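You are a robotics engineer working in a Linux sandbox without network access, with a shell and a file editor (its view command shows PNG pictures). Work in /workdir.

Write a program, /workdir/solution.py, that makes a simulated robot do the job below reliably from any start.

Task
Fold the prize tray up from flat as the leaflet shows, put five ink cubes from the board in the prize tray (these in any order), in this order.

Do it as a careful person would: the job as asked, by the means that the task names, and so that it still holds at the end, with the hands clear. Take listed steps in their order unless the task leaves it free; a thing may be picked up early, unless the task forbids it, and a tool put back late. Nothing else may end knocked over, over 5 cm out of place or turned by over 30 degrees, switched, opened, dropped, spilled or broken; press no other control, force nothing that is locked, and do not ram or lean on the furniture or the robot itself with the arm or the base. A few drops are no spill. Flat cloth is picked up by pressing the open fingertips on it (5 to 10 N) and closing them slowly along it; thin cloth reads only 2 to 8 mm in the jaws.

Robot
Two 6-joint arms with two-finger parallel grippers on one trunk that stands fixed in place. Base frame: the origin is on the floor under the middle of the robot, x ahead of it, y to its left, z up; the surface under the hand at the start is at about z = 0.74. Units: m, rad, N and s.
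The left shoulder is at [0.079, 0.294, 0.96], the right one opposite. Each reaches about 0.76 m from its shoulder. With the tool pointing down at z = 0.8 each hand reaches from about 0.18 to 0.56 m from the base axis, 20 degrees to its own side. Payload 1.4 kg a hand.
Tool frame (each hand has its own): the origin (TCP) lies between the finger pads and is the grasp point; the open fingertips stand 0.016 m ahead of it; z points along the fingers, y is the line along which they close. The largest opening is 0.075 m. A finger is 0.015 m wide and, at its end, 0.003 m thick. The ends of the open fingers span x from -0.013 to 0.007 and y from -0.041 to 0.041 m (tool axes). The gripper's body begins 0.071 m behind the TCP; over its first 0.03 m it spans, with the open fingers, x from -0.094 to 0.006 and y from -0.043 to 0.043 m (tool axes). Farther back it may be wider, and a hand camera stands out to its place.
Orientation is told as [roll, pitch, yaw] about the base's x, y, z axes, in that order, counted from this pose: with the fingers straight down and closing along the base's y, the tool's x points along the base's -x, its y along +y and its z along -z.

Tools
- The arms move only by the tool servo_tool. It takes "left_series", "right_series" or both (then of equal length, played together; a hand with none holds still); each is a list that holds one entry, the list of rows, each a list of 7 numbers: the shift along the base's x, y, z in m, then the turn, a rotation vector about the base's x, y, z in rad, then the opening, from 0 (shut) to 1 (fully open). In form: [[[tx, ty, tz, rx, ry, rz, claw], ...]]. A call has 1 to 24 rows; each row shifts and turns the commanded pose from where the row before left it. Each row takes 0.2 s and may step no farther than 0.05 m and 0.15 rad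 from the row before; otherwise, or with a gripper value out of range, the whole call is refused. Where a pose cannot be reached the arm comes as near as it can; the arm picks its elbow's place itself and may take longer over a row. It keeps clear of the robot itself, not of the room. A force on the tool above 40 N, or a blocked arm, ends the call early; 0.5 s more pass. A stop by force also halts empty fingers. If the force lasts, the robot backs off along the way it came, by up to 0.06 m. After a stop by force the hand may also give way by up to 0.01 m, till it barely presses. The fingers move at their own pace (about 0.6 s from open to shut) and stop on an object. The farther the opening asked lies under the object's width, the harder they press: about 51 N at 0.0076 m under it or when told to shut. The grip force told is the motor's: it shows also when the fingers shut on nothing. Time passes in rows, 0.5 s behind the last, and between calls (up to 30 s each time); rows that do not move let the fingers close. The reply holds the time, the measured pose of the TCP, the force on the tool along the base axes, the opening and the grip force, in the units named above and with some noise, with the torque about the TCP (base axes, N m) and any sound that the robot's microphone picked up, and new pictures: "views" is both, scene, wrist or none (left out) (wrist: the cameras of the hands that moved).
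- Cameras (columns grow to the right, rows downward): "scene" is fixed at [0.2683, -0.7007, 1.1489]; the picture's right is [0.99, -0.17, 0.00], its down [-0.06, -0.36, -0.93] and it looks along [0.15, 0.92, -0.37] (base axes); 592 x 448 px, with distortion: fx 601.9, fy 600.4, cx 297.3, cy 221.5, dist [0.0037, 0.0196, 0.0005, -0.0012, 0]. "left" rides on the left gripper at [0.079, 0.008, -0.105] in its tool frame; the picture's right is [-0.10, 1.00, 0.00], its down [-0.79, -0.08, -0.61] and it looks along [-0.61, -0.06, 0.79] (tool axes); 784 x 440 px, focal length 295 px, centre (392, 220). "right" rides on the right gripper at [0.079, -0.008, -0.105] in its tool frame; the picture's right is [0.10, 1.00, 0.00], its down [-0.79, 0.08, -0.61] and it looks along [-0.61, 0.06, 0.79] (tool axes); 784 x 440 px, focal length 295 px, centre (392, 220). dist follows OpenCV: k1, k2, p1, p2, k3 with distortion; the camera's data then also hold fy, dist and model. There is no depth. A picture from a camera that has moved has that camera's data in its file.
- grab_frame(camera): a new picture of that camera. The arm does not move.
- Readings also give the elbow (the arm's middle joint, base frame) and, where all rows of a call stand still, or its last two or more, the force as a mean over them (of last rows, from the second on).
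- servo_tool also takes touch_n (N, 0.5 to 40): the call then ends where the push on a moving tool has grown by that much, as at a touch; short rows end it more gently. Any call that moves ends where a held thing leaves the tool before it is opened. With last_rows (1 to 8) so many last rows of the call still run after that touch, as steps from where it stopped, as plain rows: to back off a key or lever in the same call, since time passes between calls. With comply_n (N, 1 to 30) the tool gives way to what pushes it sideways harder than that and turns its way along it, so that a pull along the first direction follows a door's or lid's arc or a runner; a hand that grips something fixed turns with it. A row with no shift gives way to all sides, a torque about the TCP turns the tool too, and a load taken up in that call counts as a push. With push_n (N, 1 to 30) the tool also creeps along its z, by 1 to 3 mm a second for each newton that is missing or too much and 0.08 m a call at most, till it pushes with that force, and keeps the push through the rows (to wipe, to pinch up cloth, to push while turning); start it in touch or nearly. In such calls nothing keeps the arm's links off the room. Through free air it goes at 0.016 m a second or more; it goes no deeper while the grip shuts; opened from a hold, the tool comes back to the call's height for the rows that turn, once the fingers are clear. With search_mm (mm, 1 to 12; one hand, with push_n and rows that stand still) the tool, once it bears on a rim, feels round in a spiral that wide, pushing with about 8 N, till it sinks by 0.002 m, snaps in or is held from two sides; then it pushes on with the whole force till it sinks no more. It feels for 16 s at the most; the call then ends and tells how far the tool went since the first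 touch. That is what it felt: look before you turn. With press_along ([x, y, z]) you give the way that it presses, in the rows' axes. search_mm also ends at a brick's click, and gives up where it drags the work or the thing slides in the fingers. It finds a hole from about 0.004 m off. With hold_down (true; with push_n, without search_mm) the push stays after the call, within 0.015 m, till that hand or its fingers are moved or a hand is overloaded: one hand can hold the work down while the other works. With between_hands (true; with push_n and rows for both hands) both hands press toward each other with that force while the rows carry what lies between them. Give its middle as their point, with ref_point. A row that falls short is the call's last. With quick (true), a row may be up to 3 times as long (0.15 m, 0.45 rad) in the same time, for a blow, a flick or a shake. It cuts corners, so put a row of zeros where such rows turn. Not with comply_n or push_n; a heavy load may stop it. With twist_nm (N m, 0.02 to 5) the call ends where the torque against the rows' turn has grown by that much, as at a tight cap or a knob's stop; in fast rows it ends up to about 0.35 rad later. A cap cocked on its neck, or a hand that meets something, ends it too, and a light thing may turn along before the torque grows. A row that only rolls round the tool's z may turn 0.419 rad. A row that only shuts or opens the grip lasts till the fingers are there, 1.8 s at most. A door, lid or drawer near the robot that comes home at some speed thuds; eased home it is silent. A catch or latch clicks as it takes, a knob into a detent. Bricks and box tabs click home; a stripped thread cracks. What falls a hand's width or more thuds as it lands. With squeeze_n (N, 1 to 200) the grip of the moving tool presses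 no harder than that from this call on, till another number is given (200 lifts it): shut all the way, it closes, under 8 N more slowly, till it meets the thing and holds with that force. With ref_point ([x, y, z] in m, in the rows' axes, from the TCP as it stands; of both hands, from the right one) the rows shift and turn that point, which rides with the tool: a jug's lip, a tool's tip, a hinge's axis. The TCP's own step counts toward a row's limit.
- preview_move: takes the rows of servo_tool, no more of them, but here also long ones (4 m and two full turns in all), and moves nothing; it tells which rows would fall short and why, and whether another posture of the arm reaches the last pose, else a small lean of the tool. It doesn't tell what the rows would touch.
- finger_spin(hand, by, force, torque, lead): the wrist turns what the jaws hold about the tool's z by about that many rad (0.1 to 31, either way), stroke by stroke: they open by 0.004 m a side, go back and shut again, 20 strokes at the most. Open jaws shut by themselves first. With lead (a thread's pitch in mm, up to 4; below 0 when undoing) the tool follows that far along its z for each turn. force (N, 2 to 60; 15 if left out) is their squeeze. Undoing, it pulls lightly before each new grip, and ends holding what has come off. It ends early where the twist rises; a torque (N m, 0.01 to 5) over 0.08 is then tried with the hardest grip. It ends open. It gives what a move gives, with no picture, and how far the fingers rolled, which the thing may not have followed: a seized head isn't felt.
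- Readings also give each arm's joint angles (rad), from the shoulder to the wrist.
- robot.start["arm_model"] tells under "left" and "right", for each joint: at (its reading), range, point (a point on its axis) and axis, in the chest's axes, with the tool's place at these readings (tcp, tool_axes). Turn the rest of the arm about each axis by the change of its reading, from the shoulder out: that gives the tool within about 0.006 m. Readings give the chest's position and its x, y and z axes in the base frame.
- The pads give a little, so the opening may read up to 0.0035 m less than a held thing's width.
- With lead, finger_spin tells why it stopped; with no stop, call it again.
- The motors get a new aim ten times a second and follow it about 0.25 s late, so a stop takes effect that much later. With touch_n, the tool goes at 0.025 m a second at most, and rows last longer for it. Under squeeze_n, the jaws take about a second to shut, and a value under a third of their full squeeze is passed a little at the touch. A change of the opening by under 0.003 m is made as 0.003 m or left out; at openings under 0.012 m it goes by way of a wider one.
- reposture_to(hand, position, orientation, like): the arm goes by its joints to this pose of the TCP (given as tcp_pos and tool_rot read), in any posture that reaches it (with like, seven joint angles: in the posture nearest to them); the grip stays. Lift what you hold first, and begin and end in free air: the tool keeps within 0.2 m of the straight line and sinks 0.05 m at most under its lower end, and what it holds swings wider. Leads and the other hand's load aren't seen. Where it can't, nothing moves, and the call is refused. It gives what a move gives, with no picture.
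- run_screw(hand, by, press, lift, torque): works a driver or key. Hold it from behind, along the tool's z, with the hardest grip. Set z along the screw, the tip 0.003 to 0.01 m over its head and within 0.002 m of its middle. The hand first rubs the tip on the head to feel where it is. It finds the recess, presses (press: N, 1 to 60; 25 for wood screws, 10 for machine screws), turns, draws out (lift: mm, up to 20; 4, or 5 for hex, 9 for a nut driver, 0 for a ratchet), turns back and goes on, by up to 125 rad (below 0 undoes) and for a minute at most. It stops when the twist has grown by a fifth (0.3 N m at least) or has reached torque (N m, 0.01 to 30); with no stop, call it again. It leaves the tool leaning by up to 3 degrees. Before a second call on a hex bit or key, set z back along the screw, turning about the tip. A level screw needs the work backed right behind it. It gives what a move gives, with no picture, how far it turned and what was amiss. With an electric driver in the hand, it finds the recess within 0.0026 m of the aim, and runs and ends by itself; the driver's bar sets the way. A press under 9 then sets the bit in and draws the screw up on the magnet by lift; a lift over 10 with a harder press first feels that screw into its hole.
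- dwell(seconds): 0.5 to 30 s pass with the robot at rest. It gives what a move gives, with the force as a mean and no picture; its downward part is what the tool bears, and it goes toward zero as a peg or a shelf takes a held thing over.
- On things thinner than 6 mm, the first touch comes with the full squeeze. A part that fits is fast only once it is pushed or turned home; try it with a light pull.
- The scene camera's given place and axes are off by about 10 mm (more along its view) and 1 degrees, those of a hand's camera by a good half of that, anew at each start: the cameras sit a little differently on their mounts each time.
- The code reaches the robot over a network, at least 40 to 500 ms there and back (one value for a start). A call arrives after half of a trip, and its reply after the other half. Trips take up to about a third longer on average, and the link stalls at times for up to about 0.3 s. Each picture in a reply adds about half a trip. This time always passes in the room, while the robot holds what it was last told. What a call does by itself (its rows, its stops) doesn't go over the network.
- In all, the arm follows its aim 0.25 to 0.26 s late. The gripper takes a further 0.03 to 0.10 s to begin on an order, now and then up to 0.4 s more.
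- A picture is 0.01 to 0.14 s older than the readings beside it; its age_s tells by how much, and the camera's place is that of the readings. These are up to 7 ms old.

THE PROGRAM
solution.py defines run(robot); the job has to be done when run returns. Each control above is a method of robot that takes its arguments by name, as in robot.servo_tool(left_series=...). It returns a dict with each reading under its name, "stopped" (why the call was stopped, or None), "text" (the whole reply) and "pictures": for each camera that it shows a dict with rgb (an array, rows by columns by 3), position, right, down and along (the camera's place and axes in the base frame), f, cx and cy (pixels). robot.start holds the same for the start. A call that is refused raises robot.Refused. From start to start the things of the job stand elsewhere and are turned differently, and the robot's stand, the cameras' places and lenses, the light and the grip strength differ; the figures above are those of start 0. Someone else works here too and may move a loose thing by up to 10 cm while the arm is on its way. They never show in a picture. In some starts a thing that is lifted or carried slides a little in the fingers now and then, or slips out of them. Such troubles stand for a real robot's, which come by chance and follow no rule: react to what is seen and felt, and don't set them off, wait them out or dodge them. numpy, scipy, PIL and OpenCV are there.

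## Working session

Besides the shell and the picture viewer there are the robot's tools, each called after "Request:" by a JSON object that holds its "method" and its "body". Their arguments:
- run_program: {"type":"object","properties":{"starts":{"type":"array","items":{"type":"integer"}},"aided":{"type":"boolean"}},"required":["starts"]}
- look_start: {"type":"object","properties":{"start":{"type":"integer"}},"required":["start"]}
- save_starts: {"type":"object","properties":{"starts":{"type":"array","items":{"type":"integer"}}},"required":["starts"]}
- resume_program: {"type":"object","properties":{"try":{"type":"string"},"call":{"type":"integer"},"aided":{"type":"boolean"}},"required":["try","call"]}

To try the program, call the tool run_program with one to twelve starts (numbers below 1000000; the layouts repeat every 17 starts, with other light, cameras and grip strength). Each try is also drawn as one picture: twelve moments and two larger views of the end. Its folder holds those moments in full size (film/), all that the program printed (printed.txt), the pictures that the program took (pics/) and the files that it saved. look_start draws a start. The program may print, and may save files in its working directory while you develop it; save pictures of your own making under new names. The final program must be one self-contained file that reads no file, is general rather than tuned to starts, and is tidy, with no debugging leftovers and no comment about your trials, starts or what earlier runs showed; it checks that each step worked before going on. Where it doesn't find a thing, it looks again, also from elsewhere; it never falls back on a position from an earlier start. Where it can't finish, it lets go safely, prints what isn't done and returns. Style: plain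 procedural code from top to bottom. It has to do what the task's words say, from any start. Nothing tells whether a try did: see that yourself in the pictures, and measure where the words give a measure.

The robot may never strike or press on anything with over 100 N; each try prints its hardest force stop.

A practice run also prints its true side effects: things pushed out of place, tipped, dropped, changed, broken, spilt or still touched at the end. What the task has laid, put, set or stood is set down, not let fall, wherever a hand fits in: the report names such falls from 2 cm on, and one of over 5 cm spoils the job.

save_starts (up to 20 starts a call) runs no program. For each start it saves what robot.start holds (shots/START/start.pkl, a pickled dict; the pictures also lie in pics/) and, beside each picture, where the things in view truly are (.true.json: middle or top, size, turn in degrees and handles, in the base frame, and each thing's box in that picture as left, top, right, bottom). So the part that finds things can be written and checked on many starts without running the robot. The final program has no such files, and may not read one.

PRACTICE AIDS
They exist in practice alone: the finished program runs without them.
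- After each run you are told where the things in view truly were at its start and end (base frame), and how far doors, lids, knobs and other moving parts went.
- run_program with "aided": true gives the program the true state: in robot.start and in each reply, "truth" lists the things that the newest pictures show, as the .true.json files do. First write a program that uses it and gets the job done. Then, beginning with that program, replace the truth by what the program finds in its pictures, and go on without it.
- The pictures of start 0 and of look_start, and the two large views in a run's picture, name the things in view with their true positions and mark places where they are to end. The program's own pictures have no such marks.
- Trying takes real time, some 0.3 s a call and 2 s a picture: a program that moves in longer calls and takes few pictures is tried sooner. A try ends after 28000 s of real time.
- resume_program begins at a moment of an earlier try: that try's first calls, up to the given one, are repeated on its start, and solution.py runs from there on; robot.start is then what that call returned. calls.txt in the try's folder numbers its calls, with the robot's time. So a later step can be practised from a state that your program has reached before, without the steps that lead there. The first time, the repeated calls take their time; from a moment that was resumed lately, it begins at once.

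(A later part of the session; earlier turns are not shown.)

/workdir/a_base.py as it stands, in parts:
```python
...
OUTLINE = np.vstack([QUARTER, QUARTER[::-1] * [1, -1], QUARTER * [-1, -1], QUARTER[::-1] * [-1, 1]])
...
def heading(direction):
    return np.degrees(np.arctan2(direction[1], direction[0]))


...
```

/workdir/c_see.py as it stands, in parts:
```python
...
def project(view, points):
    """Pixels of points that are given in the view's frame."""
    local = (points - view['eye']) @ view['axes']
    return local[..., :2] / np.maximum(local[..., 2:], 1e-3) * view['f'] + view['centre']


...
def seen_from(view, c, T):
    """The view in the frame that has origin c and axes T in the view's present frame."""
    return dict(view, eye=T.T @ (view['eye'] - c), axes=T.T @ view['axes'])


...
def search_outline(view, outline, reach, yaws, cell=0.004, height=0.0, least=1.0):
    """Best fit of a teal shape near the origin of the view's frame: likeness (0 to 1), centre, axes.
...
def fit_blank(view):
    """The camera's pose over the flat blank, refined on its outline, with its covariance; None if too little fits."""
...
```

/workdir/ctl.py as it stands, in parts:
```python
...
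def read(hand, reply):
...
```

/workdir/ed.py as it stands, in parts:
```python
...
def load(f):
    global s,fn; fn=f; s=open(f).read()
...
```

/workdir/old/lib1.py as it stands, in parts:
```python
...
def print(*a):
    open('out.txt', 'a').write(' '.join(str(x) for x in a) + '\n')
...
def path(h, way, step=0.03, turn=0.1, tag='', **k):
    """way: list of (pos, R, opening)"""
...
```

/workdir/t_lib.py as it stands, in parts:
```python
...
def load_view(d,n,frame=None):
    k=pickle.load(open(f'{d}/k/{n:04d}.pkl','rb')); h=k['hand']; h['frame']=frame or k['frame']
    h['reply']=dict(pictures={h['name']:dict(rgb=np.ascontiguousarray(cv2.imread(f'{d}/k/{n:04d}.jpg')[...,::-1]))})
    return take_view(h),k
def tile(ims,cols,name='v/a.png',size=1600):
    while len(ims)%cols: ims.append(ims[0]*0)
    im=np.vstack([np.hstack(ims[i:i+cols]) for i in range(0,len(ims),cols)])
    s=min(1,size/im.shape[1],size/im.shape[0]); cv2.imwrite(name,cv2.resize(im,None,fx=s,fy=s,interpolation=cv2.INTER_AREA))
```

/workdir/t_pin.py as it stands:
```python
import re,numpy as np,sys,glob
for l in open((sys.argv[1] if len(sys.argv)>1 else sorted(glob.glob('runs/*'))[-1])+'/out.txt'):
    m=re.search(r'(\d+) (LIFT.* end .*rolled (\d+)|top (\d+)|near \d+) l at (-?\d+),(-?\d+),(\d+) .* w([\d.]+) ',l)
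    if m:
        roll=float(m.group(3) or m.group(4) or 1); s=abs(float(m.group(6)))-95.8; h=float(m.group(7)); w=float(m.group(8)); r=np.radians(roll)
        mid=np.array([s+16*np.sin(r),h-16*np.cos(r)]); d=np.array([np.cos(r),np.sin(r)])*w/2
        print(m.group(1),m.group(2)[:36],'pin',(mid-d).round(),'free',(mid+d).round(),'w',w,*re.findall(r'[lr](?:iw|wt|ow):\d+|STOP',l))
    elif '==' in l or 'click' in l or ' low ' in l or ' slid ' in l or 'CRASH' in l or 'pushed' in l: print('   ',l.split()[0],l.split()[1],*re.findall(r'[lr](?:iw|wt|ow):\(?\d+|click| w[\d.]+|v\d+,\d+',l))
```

```bash
cd /workdir; head -30 runs/070_start58/out.txt | cut -c1-200; echo; grep -n "STATE\|settle\|carried\|drag" runs/070_start57/out.txt | cut -c1-170; python3 t_pin.py runs/070_start57
```

```text
find 0.538 [0.12  0.064 0.   ] -2.0
find 0.741 [0.116 0.076 0.   ] -2.0
sight left 1 0.01
sight left 2 0.51
sight left 3 0.47
sight left 4 0.87
sight left 5 0.90
sight left 5 0.90
sight left 6 1.17
sight left 7 1.18
sight right 1 0.05
sight right 2 0.66
sight right 3 13.19
15  r at 481,57,100 e -8,15,30 F -4,-4,0 w0.0   right hand out of reach, approached as far as the arm can: row 10 (row 10: the arm can't take that pose from this posture; short by 0.004 m and 0.105 ra
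sight right 4 16.37
sight right 5 15.05
sight right 6 13.67
CRASH e 1455, in persist
    return step(*arguments)
  File "solution.py", line 565, in survey
    sight_blank(right, tray, [(-0.04, -0.12, 0.12, 45, 10, 0), (-0.03, -0.09, 0.07, 90, 25, 0), (-0.06, -0.1, 0.07, 10, 10, 30),
    ~~~~~~~~~~~^^^^^^^^^^^^^^^^^^^^^^^^^^^^^^^^^^^^^^^^^^^^^^^^^^^^^^^^^^^^^^^^^^^^^^^^^^^^^^^^^^^^^^^^^^^^^^^^^^^^^^^^^^^^^^^^^
                              (-0.02, -0.11, 0.07, 70, 10, -20), (-0.04, -0.04, 0.07, 60, 30, 0), (-0.05, -0.2, 0.1, 0, 0, 0),
                              ^^^^^^^^^^^^^^^^^^^^^^^^^^^^^^^^^^^^^^^^^^^^^^^^^^^^^^^^^^^^^^^^^^^^^^^^^^^^^^^^^^^^^^^^^^^^^^^^
                              (0, -0.22, 0.09, 90, 25, 15)], 1e-5)
                              ^^^^^^^^^^^^^^^^^^^^^^^^^^^^^^^^^^^^
  File "solution.py", line 510, in sight_blank
    raise ValueError('the views of the flat blank do not agree')
ValueError: the views of the flat blank do not agree


17:STATE cal call 19 real 72 cpu 5
35:-- settle [0.385 0.265 0.74 ] 0.394 -9.591
37:93 carried 4 l at 40,33,20 e -2,1,-0 F -2,-0,1 w1.4 H-0  | 391,270,-90 t1 bw:80 
64:STATE walls call 199 real 555 cpu 29
67:STATE held1_206 call 206 real 579 cpu 30
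105:STATE tuck1_314 call 314 real 869 cpu 38
119:STATE tuck1_332 call 332 real 908 cpu 39
137:STATE end1 call 355 real 959 cpu 40
139:-- settle [0.385 0.185 0.74 ] 0.008 -178.788
141:362 carried 21 l at 22,-151,22 e 82,-59,1 F 7,-3,-2 w1.4 H-0  | 395,190,-165 t1 bw:88 fw:87 lbe:90 lfe:90 liw:92 low:89 lwt:88 
142:363 carried 21 l at -59,-92,20 e 1,-0,-1 F 1,-2,4 w1.4 H-1  | 395,186,90 bw:89 fw:87 lbe:90 lfe:90 liw:92 low:89 lwt:88 
146:STATE held-1_371 call 371 real 1004 cpu 42
183:STATE tuck-1_488 call 488 real 1317 cpu 51
207:STATE end2 call 519 real 1379 cpu 52
    21 ==
    32 ==
    41 ==
    50 ==
    59 ==
    66 ==
    73 ==
    81 ==
    88 ==
    96 ==
    108 ==
    117 ==
    128 ==
    137 ==
    146 ==
    153 ==
    161 ==
    170 ==
    177 ==
    184 ==
    191 ==
    199 ==
    201 ==
    208 ==
    217 ==
    226 ==
235 LIFT v1 rest -4.0 end x0 w44.5 g11 r pin [48.  1.] free [84. 20.] w 40.9 liw:26 lwt:5
    238 == liw:(7 v0,4
244 LIFT v2 rest 4.0 end x0 w53.8 g11 ro pin [44.  1.] free [81. 21.] w 41.7 liw:31 lwt:10
    247 == liw:(12
257 LIFT v3 rest 4.0 end x0 w42.0 g14 ro pin [50.  2.] free [84. 20.] w 38.6 liw:44
    260 == liw:(16
266 LIFT v0 rest 8.0 end x0 w63.8 g1 rol pin [33.  1.] free [75. 23.] w 47.6 liw:55 lwt:4
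    269 == liw:(26 lwt:(6 v0,26
277 LIFT v1 rest 26.0 end x0 w57.7 g9 ro pin [28.  0.] free [64. 20.] w 41.2 liw:74 lwt:8
    280 == liw:(38 v0,40
286 LIFT v2 rest 40.0 end x0 w50.4 g4 ro pin [29.  0.] free [53. 13.] w 27.4 liw:91 lwt:9
    289 == liw:(48 v0,50
294 near 24 pin [24. -0.] free [52.  0.] w 28.0 liw:75 lwt:7
295 top 0 pin [25.  0.] free [46.  0.] w 21.3 liw:86 lwt:6
296 top 9 pin [23. -0.] free [42.  3.] w 19.6 liw:69 lwt:48
297 top 15 pin [22. -0.] free [36.  3.] w 14.3 liw:12 lwt:113
    300 == liw:(31 lwt:(59 v0,94
    313 == liw:24 low:(54 lwt:(43
    331 == liw:47 low:(52 lwt:49
    345 slid  w6.4 click click liw:93 low:90 lwt:88
    350 == liw:(93 low:(89 lwt:88
    357 == liw:93 low:(89 lwt:88
    366 == liw:92 low:(89 lwt:88
    373 == liw:91 low:89 lwt:88 v0,4
    382 == liw:91 low:89 lwt:88 v2,0
    391 == liw:91 low:89 lwt:88 v2,0
401 LIFT v3 rest 0.0 end x-0 w41.2 g0 ro pin [51.  2.] free [78. 16.] w 31.1 liw:91 low:89 lwt:88
    404 == liw:91 low:89 lwt:88 v0,2
410 LIFT v0 rest 2.0 end x-0 w59.1 g9 ro pin [39.  2.] free [83. 26.] w 50.1 liw:91 low:89 lwt:88 riw:23 rwt:13
    413 == liw:91 low:89 lwt:88 riw:(5 v2,2
423 LIFT v1 rest 2.0 end x-0 w42.3 g4 ro pin [50.  2.] free [86. 21.] w 40.6 liw:91 low:89 lwt:88 riw:35
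    426 == liw:91 low:89 lwt:88 riw:(12 v2,6
432 LIFT v2 rest 6.0 end x-0 w49.0 g8 ro pin [48.  2.] free [82. 20.] w 38.6 liw:91 low:89 lwt:88 riw:42 rwt:3
    435 == liw:91 low:89 lwt:88 riw:(17 v2,10
442 LIFT v3 rest 10.0 end x-0 w59.9 g0 r pin [37.  2.] free [75. 22.] w 42.8 liw:91 low:89 lwt:88 riw:58
    445 == liw:91 low:89 lwt:88 riw:(27 v0,24
451 LIFT v0 rest 24.0 end x-0 w57.4 g10  pin [25.  2.] free [60. 20.] w 39.5 liw:91 low:89 lwt:88 riw:75 rwt:13
    454 == liw:91 low:89 lwt:88 riw:(38 v0,38
460 LIFT v1 rest 38.0 end x-0 w50.7 g5 r pin [30.  2.] free [56. 16.] w 29.4 liw:91 low:89 lwt:88 riw:86 rwt:10
    463 == liw:91 low:89 lwt:88 riw:(44 v0,46
468 near 25 pin [24.  1.] free [55.  1.] w 31.6 liw:91 low:89 lwt:88 riw:70 rwt:7
469 top 0 pin [24.  0.] free [46.  0.] w 22.1 liw:91 low:89 lwt:88 riw:84 rwt:8
470 top 9 pin [23.  1.] free [43.  4.] w 19.9 liw:91 low:89 lwt:88 riw:63 rwt:53
471 top 15 pin [23.  1.] free [38.  4.] w 15.1 liw:91 low:89 lwt:88 riw:10 rwt:115
    474 == liw:91 low:89 lwt:88 riw:(26 rwt:(60 v0,90
    487 == liw:91 low:89 lwt:88 riw:24 row:(53 rwt:(43
    502 slid  w6.2 liw:91 low:89 lwt:88 riw:106 row:90 rwt:74
    503 slid  w6.2 liw:91 low:89 lwt:88 riw:104 row:90 rwt:76
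    509 slid  w6.7 click click liw:91 low:89 lwt:88 riw:90 row:90 rwt:90
    514 == liw:91 low:89 lwt:88 riw:91 row:(89 rwt:88
    538 low  w31.9
    539 low  w31.9
    556 low  w31.9
    570 low  w31.9
    584 low  w31.6
    585 low  w31.6
    607 low  w31.9
    626 low  w31.9
    627 low  w31.9
```

View /workdir/runs/070_start57/film.png

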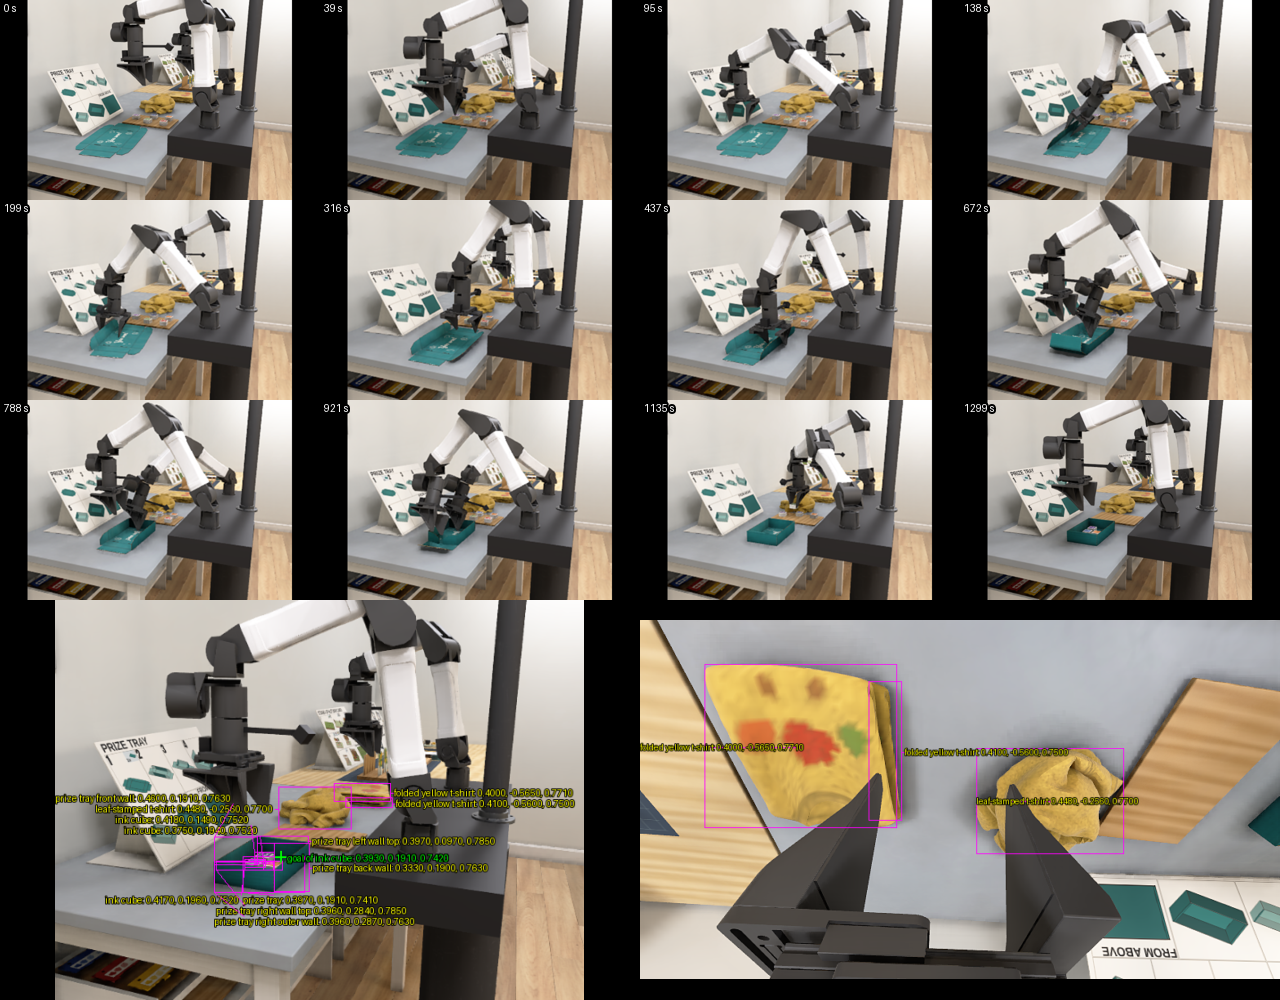

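```bash
cd /workdir && cat t_lib.py; python3 - <<'EOF'
import pickle,glob,numpy as np
last=None
for f in sorted(glob.glob('runs/070_start57/k/*.pkl')):
    d=pickle.load(open(f,'rb'))
    t=d['truth'] or []
    b=[x for x in t if 'board' in x['name']]
    c=sorted([tuple(np.round(np.array(x['centre'][:2])*1000).astype(int).tolist()) for x in t if x['name']=='ink cube' and x['centre'][2]>0.755])
    tr=[x for x in t if x['name']=='prize tray']
    cur=(c,[(x['centre'],x['yaw']) for x in b])
    if cur!=last and len(c)>=3: print(f[-8:-4],c,cur[1],[(x['centre'][:2],x['yaw']) for x in tr])
    last=cur if len(c)>=3 else last
EOF
```

```text
import pickle,glob,types,sys,os
for f in 'a_base.py b_arm.py c_see.py d_fold.py e_cubes.py f_run.py dev.py'.split(): exec(compile(open(f).read(),f,'exec'))
def keep(*a): pass
def say(*a): print(*a)
def hands(s):
    r=types.SimpleNamespace(start=pickle.load(open(f'shots/{s}/start.pkl','rb')))
    return make_hand(r,'left'),make_hand(r,'right')
def load_view(d,n,frame=None):
    k=pickle.load(open(f'{d}/k/{n:04d}.pkl','rb')); h=k['hand']; h['frame']=frame or k['frame']
    h['reply']=dict(pictures={h['name']:dict(rgb=np.ascontiguousarray(cv2.imread(f'{d}/k/{n:04d}.jpg')[...,::-1]))})
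    return take_view(h),k
def tile(ims,cols,name='v/a.png',size=1600):
    while len(ims)%cols: ims.append(ims[0]*0)
    im=np.vstack([np.hstack(ims[i:i+cols]) for i in range(0,len(ims),cols)])
    s=min(1,size/im.shape[1],size/im.shape[0]); cv2.imwrite(name,cv2.resize(im,None,fx=s,fy=s,interpolation=cv2.INTER_AREA))
0001 [(313, -50), (314, 28), (393, -52), (394, 26), (474, -14)] [] [([0.453, 0.238], -83.0)]
0011 [(313, -50), (314, 28), (393, -52), (394, 26), (474, -14)] [([0.394, -0.013, 0.745], -91.0)] [([0.453, 0.238], -83.0)]
0015 [(313, -50), (314, 28), (393, -52), (394, 26), (474, -14)] [] [([0.453, 0.238], -83.0)]
0016 [(313, -50), (314, 28), (393, -52), (394, 26), (474, -14)] [([0.394, -0.013, 0.745], -91.0)] [([0.453, 0.238], -83.0)]
0019 [(313, -50), (314, 28), (393, -52), (394, 26), (474, -14)] [] [([0.453, 0.238], -83.0)]
0031 [(313, -50), (314, 27), (393, -52), (394, 26), (474, -14)] [] [([0.451, 0.238], -83.0)]
0072 [(313, -50), (314, 27), (393, -51), (394, 26), (474, -14)] [] [([0.43, 0.23], -81.0)]
0080 [(313, -51), (314, 27), (393, -52), (394, 26), (474, -14)] [] [([0.424, 0.229], -80.0)]
0087 [(313, -51), (314, 26), (393, -52), (394, 25), (473, -14)] [] [([0.423, 0.229], -80.0)]
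0095 [(309, 27), (312, -50), (389, 30), (392, -47), (470, -6)] [] [([0.391, 0.27], -90.0)]
0365 [(304, -103), (309, -26), (383, -108), (387, -32), (464, -73)] [] [([0.395, 0.186], 90.0)]
0524 [(304, -103), (309, -26), (383, -108), (387, -32), (464, -73)] [([0.385, -0.072, 0.745], -92.0)] [([0.397, 0.19], 90.0)]
0535 [(304, -103), (370, 239), (383, -108), (387, -32), (464, -73)] [] [([0.397, 0.19], 90.0)]
0545 [(304, -103), (383, -108), (387, -32), (464, -73)] [([0.385, -0.072, 0.745], -92.0)] [([0.397, 0.191], 90.0)]
0553 [(304, -103), (383, -108), (419, 242), (464, -73)] [] [([0.397, 0.191], 90.0)]
0562 [(304, -103), (383, -108), (464, -73)] [([0.385, -0.072, 0.745], -92.0)] [([0.397, 0.191], 90.0)]
0568 [(376, 187), (383, -108), (464, -73)] [] [([0.397, 0.191], 90.0)]
```

```bash
cd /workdir && awk '/^plan /{f=1} f' runs/070_start62/out.txt | grep -E "^plan|inside|cubes|DONE|CRASH|lost" | cut -c1-190 | head -24; grep STATE runs/070_start62/out.txt runs/070_start52/out.txt | cut -c1-100; ls runs/070_start58/k | head -40 | tr '\n' ' '
```

```text
plan left 0.35 0 [ 0.347 -0.004  0.03 ] -7.878 [-0.024 -0.048  0.022] 90.232
plan left 0.35 0 [ 0.291 -0.07   0.028] -10.361 [ 0.024 -0.048  0.022] 90.243
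plan left 0.35 0 [0.296 0.006 0.029] -1.613 [-0.024  0.     0.022] 0.267
plan left 0.28 12 [ 0.37  -0.077  0.028] -1.985 [0.024 0.    0.022] 0.667
plan left 0.222 22 [ 0.451 -0.041  0.028] 3.956 [-0.024  0.048  0.022] 0.667
inside p0.33 0.93 [1. 0.] -1.0 [[-27.0, -4.0, 23.0], [-26.0, -50.0, 25.0], [-24.0, 44.0, 25.0]]
inside p0.34 0.99 [-2.  0.] 0.0 [[-27.0, -4.0, 23.0], [-26.0, -50.0, 25.0], [-24.0, 44.0, 25.0], [18.0, -4.0, 25.0]]
inside p0.29 0.89 [2. 1.] 0.0 [[-27.0, -4.0, 23.0], [-26.0, -50.0, 25.0], [-24.0, 44.0, 25.0], [18.0, -4.0, 25.0]]
601 cubes []
602 cubes []
603 cubes []
604 cubes []
605 cubes []
606 cubes []
607 cubes []
609 cubes []
610 cubes []
611 cubes []
612 cubes []
613 cubes []
614 cubes []
615 cubes []
inside p0.24 0.97 [-1.  0.] 0.0 [[-26.0, -4.0, 24.0], [-25.0, -51.0, 25.0], [-23.0, 43.0, 25.0]]
inside p0.34 0.94 [-1.  0.] 0.0 [[-26.0, -4.0, 24.0], [-25.0, -51.0, 25.0], [-23.0, 43.0, 25.0], [19.0, -4.0, 25.0]]
runs/070_start62/out.txt:STATE cal call 19 real 74 cpu 5
runs/070_start62/out.txt:STATE walls call 238 real 721 cpu 32
runs/070_start62/out.txt:STATE held1_245 call 245 real 743 cpu 32
runs/070_start62/out.txt:STATE tuck1_348 call 348 real 1061 cpu 40
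runs/070_start62/out.txt:STATE end1 call 374 real 1123 cpu 41
runs/070_start62/out.txt:STATE held-1_390 call 390 real 1170 cpu 43
runs/070_start62/out.txt:STATE tuck-1_476 call 476 real 1436 cpu 50
runs/070_start62/out.txt:STATE end2 call 507 real 1504 cpu 51
runs/070_start52/out.txt:STATE cal call 19 real 70 cpu 5
runs/070_start52/out.txt:STATE walls call 317 real 764 cpu 42
runs/070_start52/out.txt:STATE held1_332 call 332 real 796 cpu 43
runs/070_start52/out.txt:STATE tuck1_409 call 409 real 989 cpu 49
runs/070_start52/out.txt:STATE tuck1_446 call 446 real 1053 cpu 50
runs/070_start52/out.txt:STATE end1 call 470 real 1098 cpu 51
runs/070_start52/out.txt:STATE held-1_486 call 486 real 1140 cpu 53
runs/070_start52/out.txt:STATE tuck-1_647 call 647 real 1520 cpu 66
runs/070_start52/out.txt:STATE end2 call 671 real 1565 cpu 67
0001.jpg 0001.pkl 0002.jpg 0002.pkl 0003.jpg 0003.pkl 0004.jpg 0004.pkl 0005.jpg 0005.pkl 0006.jpg 0006.pkl 0007.jpg 0007.pkl 0008.jpg 0008.pkl 0009.jpg 0009.pkl 0010.jpg 0010.pkl 0012.jpg 0012.pkl 0013.jpg 0013.pkl 0014.jpg 0014.pkl 0016.jpg 0016.pkl 0017.jpg 0017.pkl 0018.jpg 0018.pkl 0022.jpg 0022.pkl 0023.jpg 0023.pkl 0024.jpg 0024.pkl 0025.jpg 0025.pkl 
```

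```bash
cd /workdir && python3 - <<'EOF'
exec(open('t_lib.py').read())
ims=[cv2.imread('runs/070_start62/k/%04d.jpg'%n) for n in (597,598,599,600) if os.path.exists('runs/070_start62/k/%04d.jpg'%n)][-3:]
ims+=[cv2.imread('runs/070_start58/k/%04d.jpg'%n) for n in (12,13,14)]
tile(ims,2)
EOF
ls runs/070_start62/k | grep jpg | sed -n '/059/,/0602/p' | tr '\n' ' '
```

```text
0597.jpg 0598.jpg 0599.jpg 0601.jpg 0602.jpg 1059.jpg 1060.jpg 1062.jpg 1063.jpg 1064.jpg 1065.jpg 1066.jpg 1067.jpg 1068.jpg 1069.jpg 1070.jpg 1071.jpg 1073.jpg 1074.jpg 1075.jpg 1076.jpg 1077.jpg 1078.jpg 1079.jpg 1081.jpg 1082.jpg 1083.jpg 1084.jpg 1085.jpg 1086.jpg 1087.jpg 1088.jpg 1089.jpg 1090.jpg 1092.jpg 1093.jpg 1094.jpg 1095.jpg 1096.jpg 1097.jpg 1098.jpg 1100.jpg 1101.jpg 1102.jpg 1103.jpg 1104.jpg 1105.jpg 1106.jpg 1107.jpg 1108.jpg 1109.jpg 1111.jpg 1112.jpg 1113.jpg 1114.jpg 1115.jpg 1116.jpg 1117.jpg 1119.jpg 1120.jpg 1121.jpg 1122.jpg 1123.jpg 1124.jpg 1125.jpg 1126.jpg 1127.jpg 1128.jpg 1130.jpg 1131.jpg 1132.jpg 1133.jpg 1134.jpg 1135.jpg 1136.jpg 1138.jpg 1139.jpg 1140.jpg 1141.jpg 1142.jpg 1143.jpg 1144.jpg 1145.jpg 1146.jpg 1147.jpg 1149.jpg 1150.jpg 1151.jpg 1152.jpg 1153.jpg 1154.jpg 1155.jpg 1157.jpg 1158.jpg 1159.jpg 1160.jpg 1161.jpg 1162.jpg 1163.jpg 1168.jpg 1169.jpg 1170.jpg 1172.jpg 1173.jpg 1174.jpg 1175.jpg 1176.jpg 1177.jpg 1178.jpg 1180.jpg 1181.jpg 1182.jpg 1183.jpg 1184.jpg 1185.jpg 1186.jpg 1187.jpg 1188.jpg 1189.jpg 1191.jpg 1192.jpg 1193.jpg 1194.jpg 1195.jpg 1196.jpg 1197.jpg 1199.jpg 1200.jpg 1201.jpg 1202.jpg 1203.jpg 1204.jpg 1205.jpg 1206.jpg 1207.jpg 1208.jpg 1210.jpg 1211.jpg 1212.jpg 1213.jpg 1214.jpg 1215.jpg 1216.jpg 1218.jpg 1219.jpg 1220.jpg 1221.jpg 1222.jpg 1223.jpg 1224.jpg 1225.jpg 1226.jpg 1227.jpg 1229.jpg 1230.jpg 1231.jpg 1232.jpg 1233.jpg 1234.jpg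 1235.jpg 1237.jpg 1238.jpg 1239.jpg 1240.jpg 1241.jpg 1242.jpg 1243.jpg 1244.jpg 1245.jpg 1246.jpg 1248.jpg 1249.jpg 1250.jpg 1251.jpg 1252.jpg 1253.jpg 1254.jpg 1256.jpg 1257.jpg 1258.jpg 1259.jpg 1260.jpg 1261.jpg 1262.jpg 1263.jpg 1264.jpg 1265.jpg 1267.jpg 1268.jpg 1269.jpg 1270.jpg 1271.jpg 1272.jpg 1273.jpg 1275.jpg 1276.jpg 1277.jpg 1278.jpg 1279.jpg 1280.jpg 1281.jpg 
```

View /workdir/v/a.png

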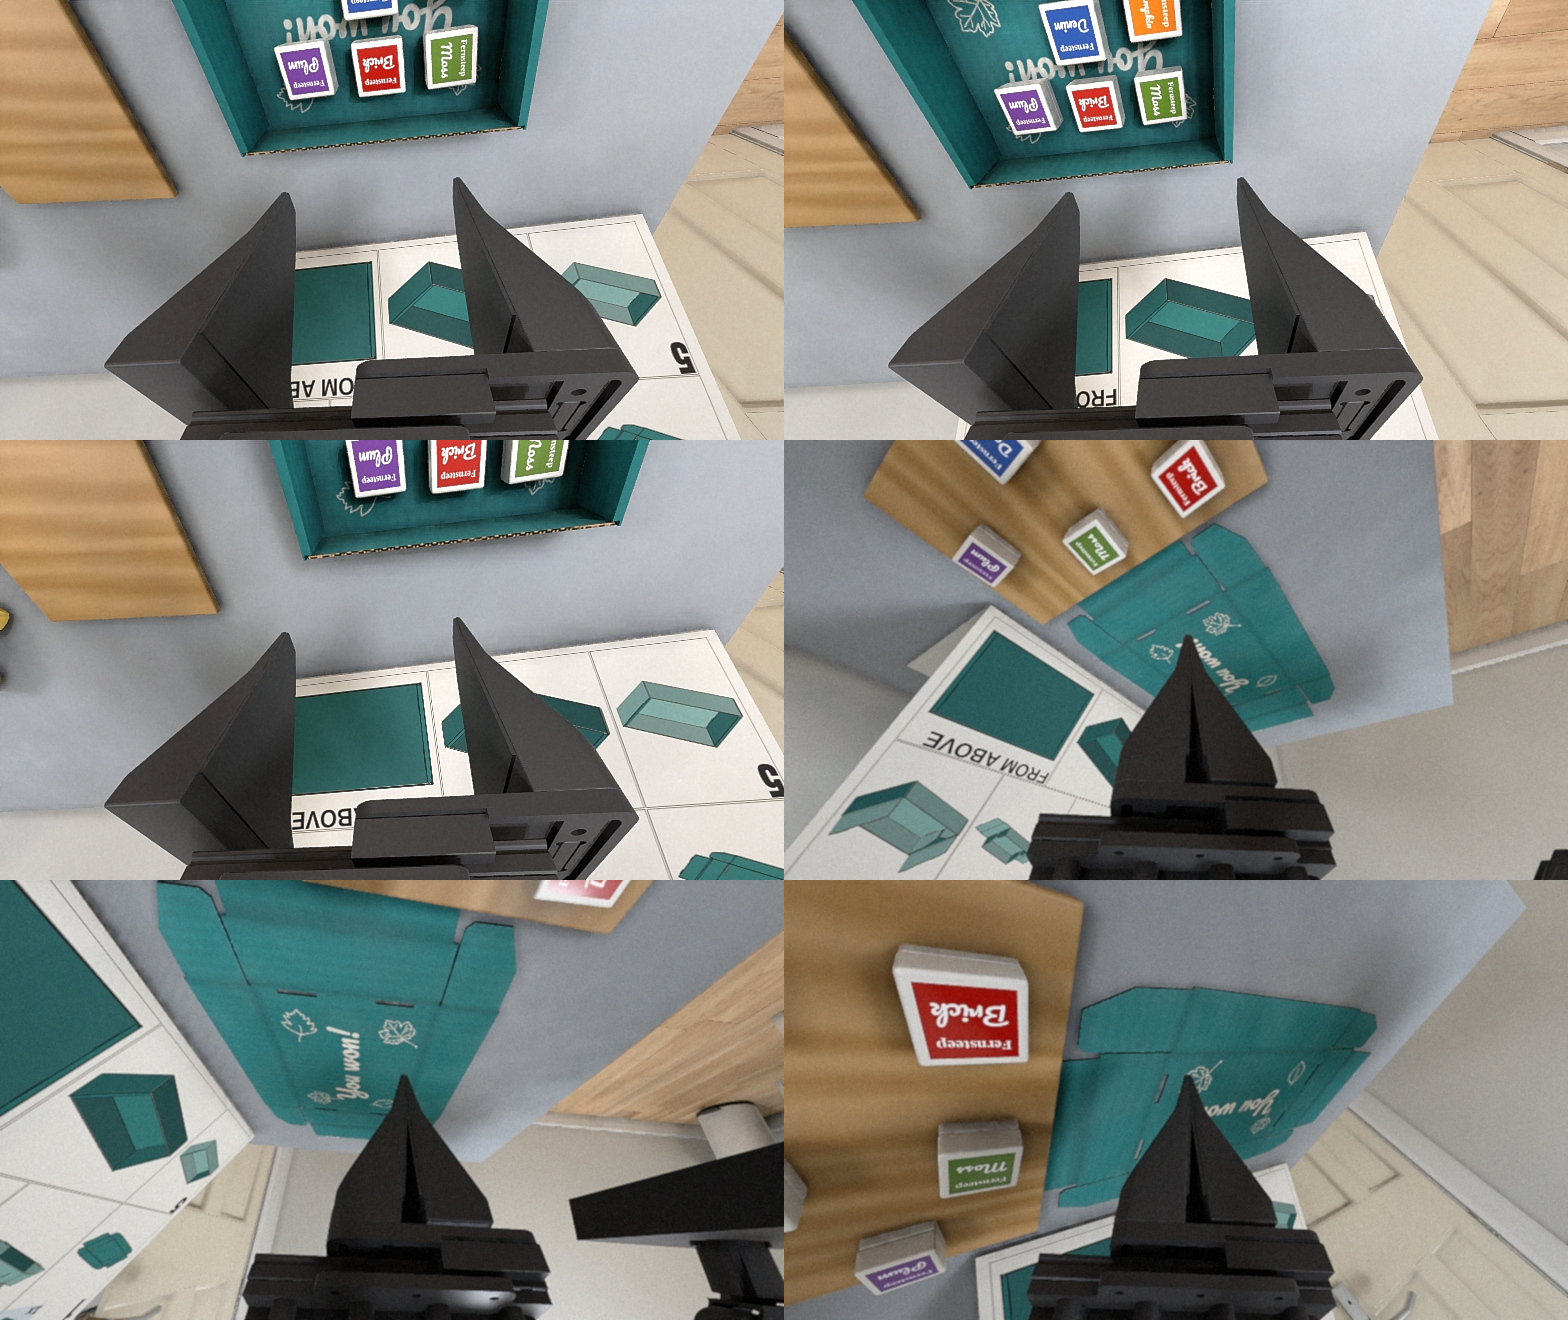

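```bash
cd /workdir && python3 - <<'EOF'
exec(open('t_lib.py').read())
ims=[]
for n in (12,13,14,16,17,18):
    v,k=load_view('runs/070_start58',n)
    l,c,T=search_outline(v,OUTLINE,0.12,range(-21,22,3))
    f=fit_blank(seen_from(v,c,T))
    print(n,round(l,2),c,heading(T[:,0]).round(),k['frame']['c'].round(3), None if not f else ((f['eye']-seen_from(v,c,T)['eye'])*1000).round(), None if not f else np.sqrt(np.diag(f['covariance'])).round(4))
    im=cv2.imread('runs/070_start58/k/%04d.jpg'%n)
    O=np.c_[OUTLINE,np.zeros(len(OUTLINE))]
    for vv,col in ((v,(0,0,255)),(seen_from(v,c,T),(0,255,255)),(f,(255,0,255))):
        if vv: cv2.polylines(im,[project(vv,O).round().astype(np.int32)],True,col,1)
    ims.append(im)
tile(ims,2)
EOF
```

```text
12 0.47 [ 0.004 -0.02   0.   ] -6.0 [0.524 0.179 0.74 ] [-27.  -5.  -3.] [0.0007 0.0007 0.0009 0.0032 0.0037 0.0031]
13 0.64 [-0.004  0.     0.   ] 0.0 [0.524 0.179 0.74 ] [-2.  2. -2.] [0.0007 0.0006 0.0006 0.0031 0.0033 0.0031]
14 0.62 [0.012 0.036 0.   ] -3.0 [0.524 0.179 0.74 ] [-0.  9. -5.] [0.0007 0.0006 0.0008 0.0032 0.0033 0.0032]
16 0.49 [0.012 0.044 0.   ] 0.0 [0.524 0.179 0.74 ] [ 11.   7. -10.] [0.0006 0.0006 0.0008 0.0032 0.0034 0.0031]
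17 0.66 [0.004 0.004 0.   ] 0.0 [0.524 0.179 0.74 ] [ 1.  6. -1.] [0.0007 0.0007 0.0014 0.0031 0.0045 0.0031]
18 0.67 [0.    0.008 0.   ] 0.0 [0.524 0.179 0.74 ] [-3.  6. -1.] [0.0008 0.0007 0.0008 0.0031 0.0037 0.0031]
```

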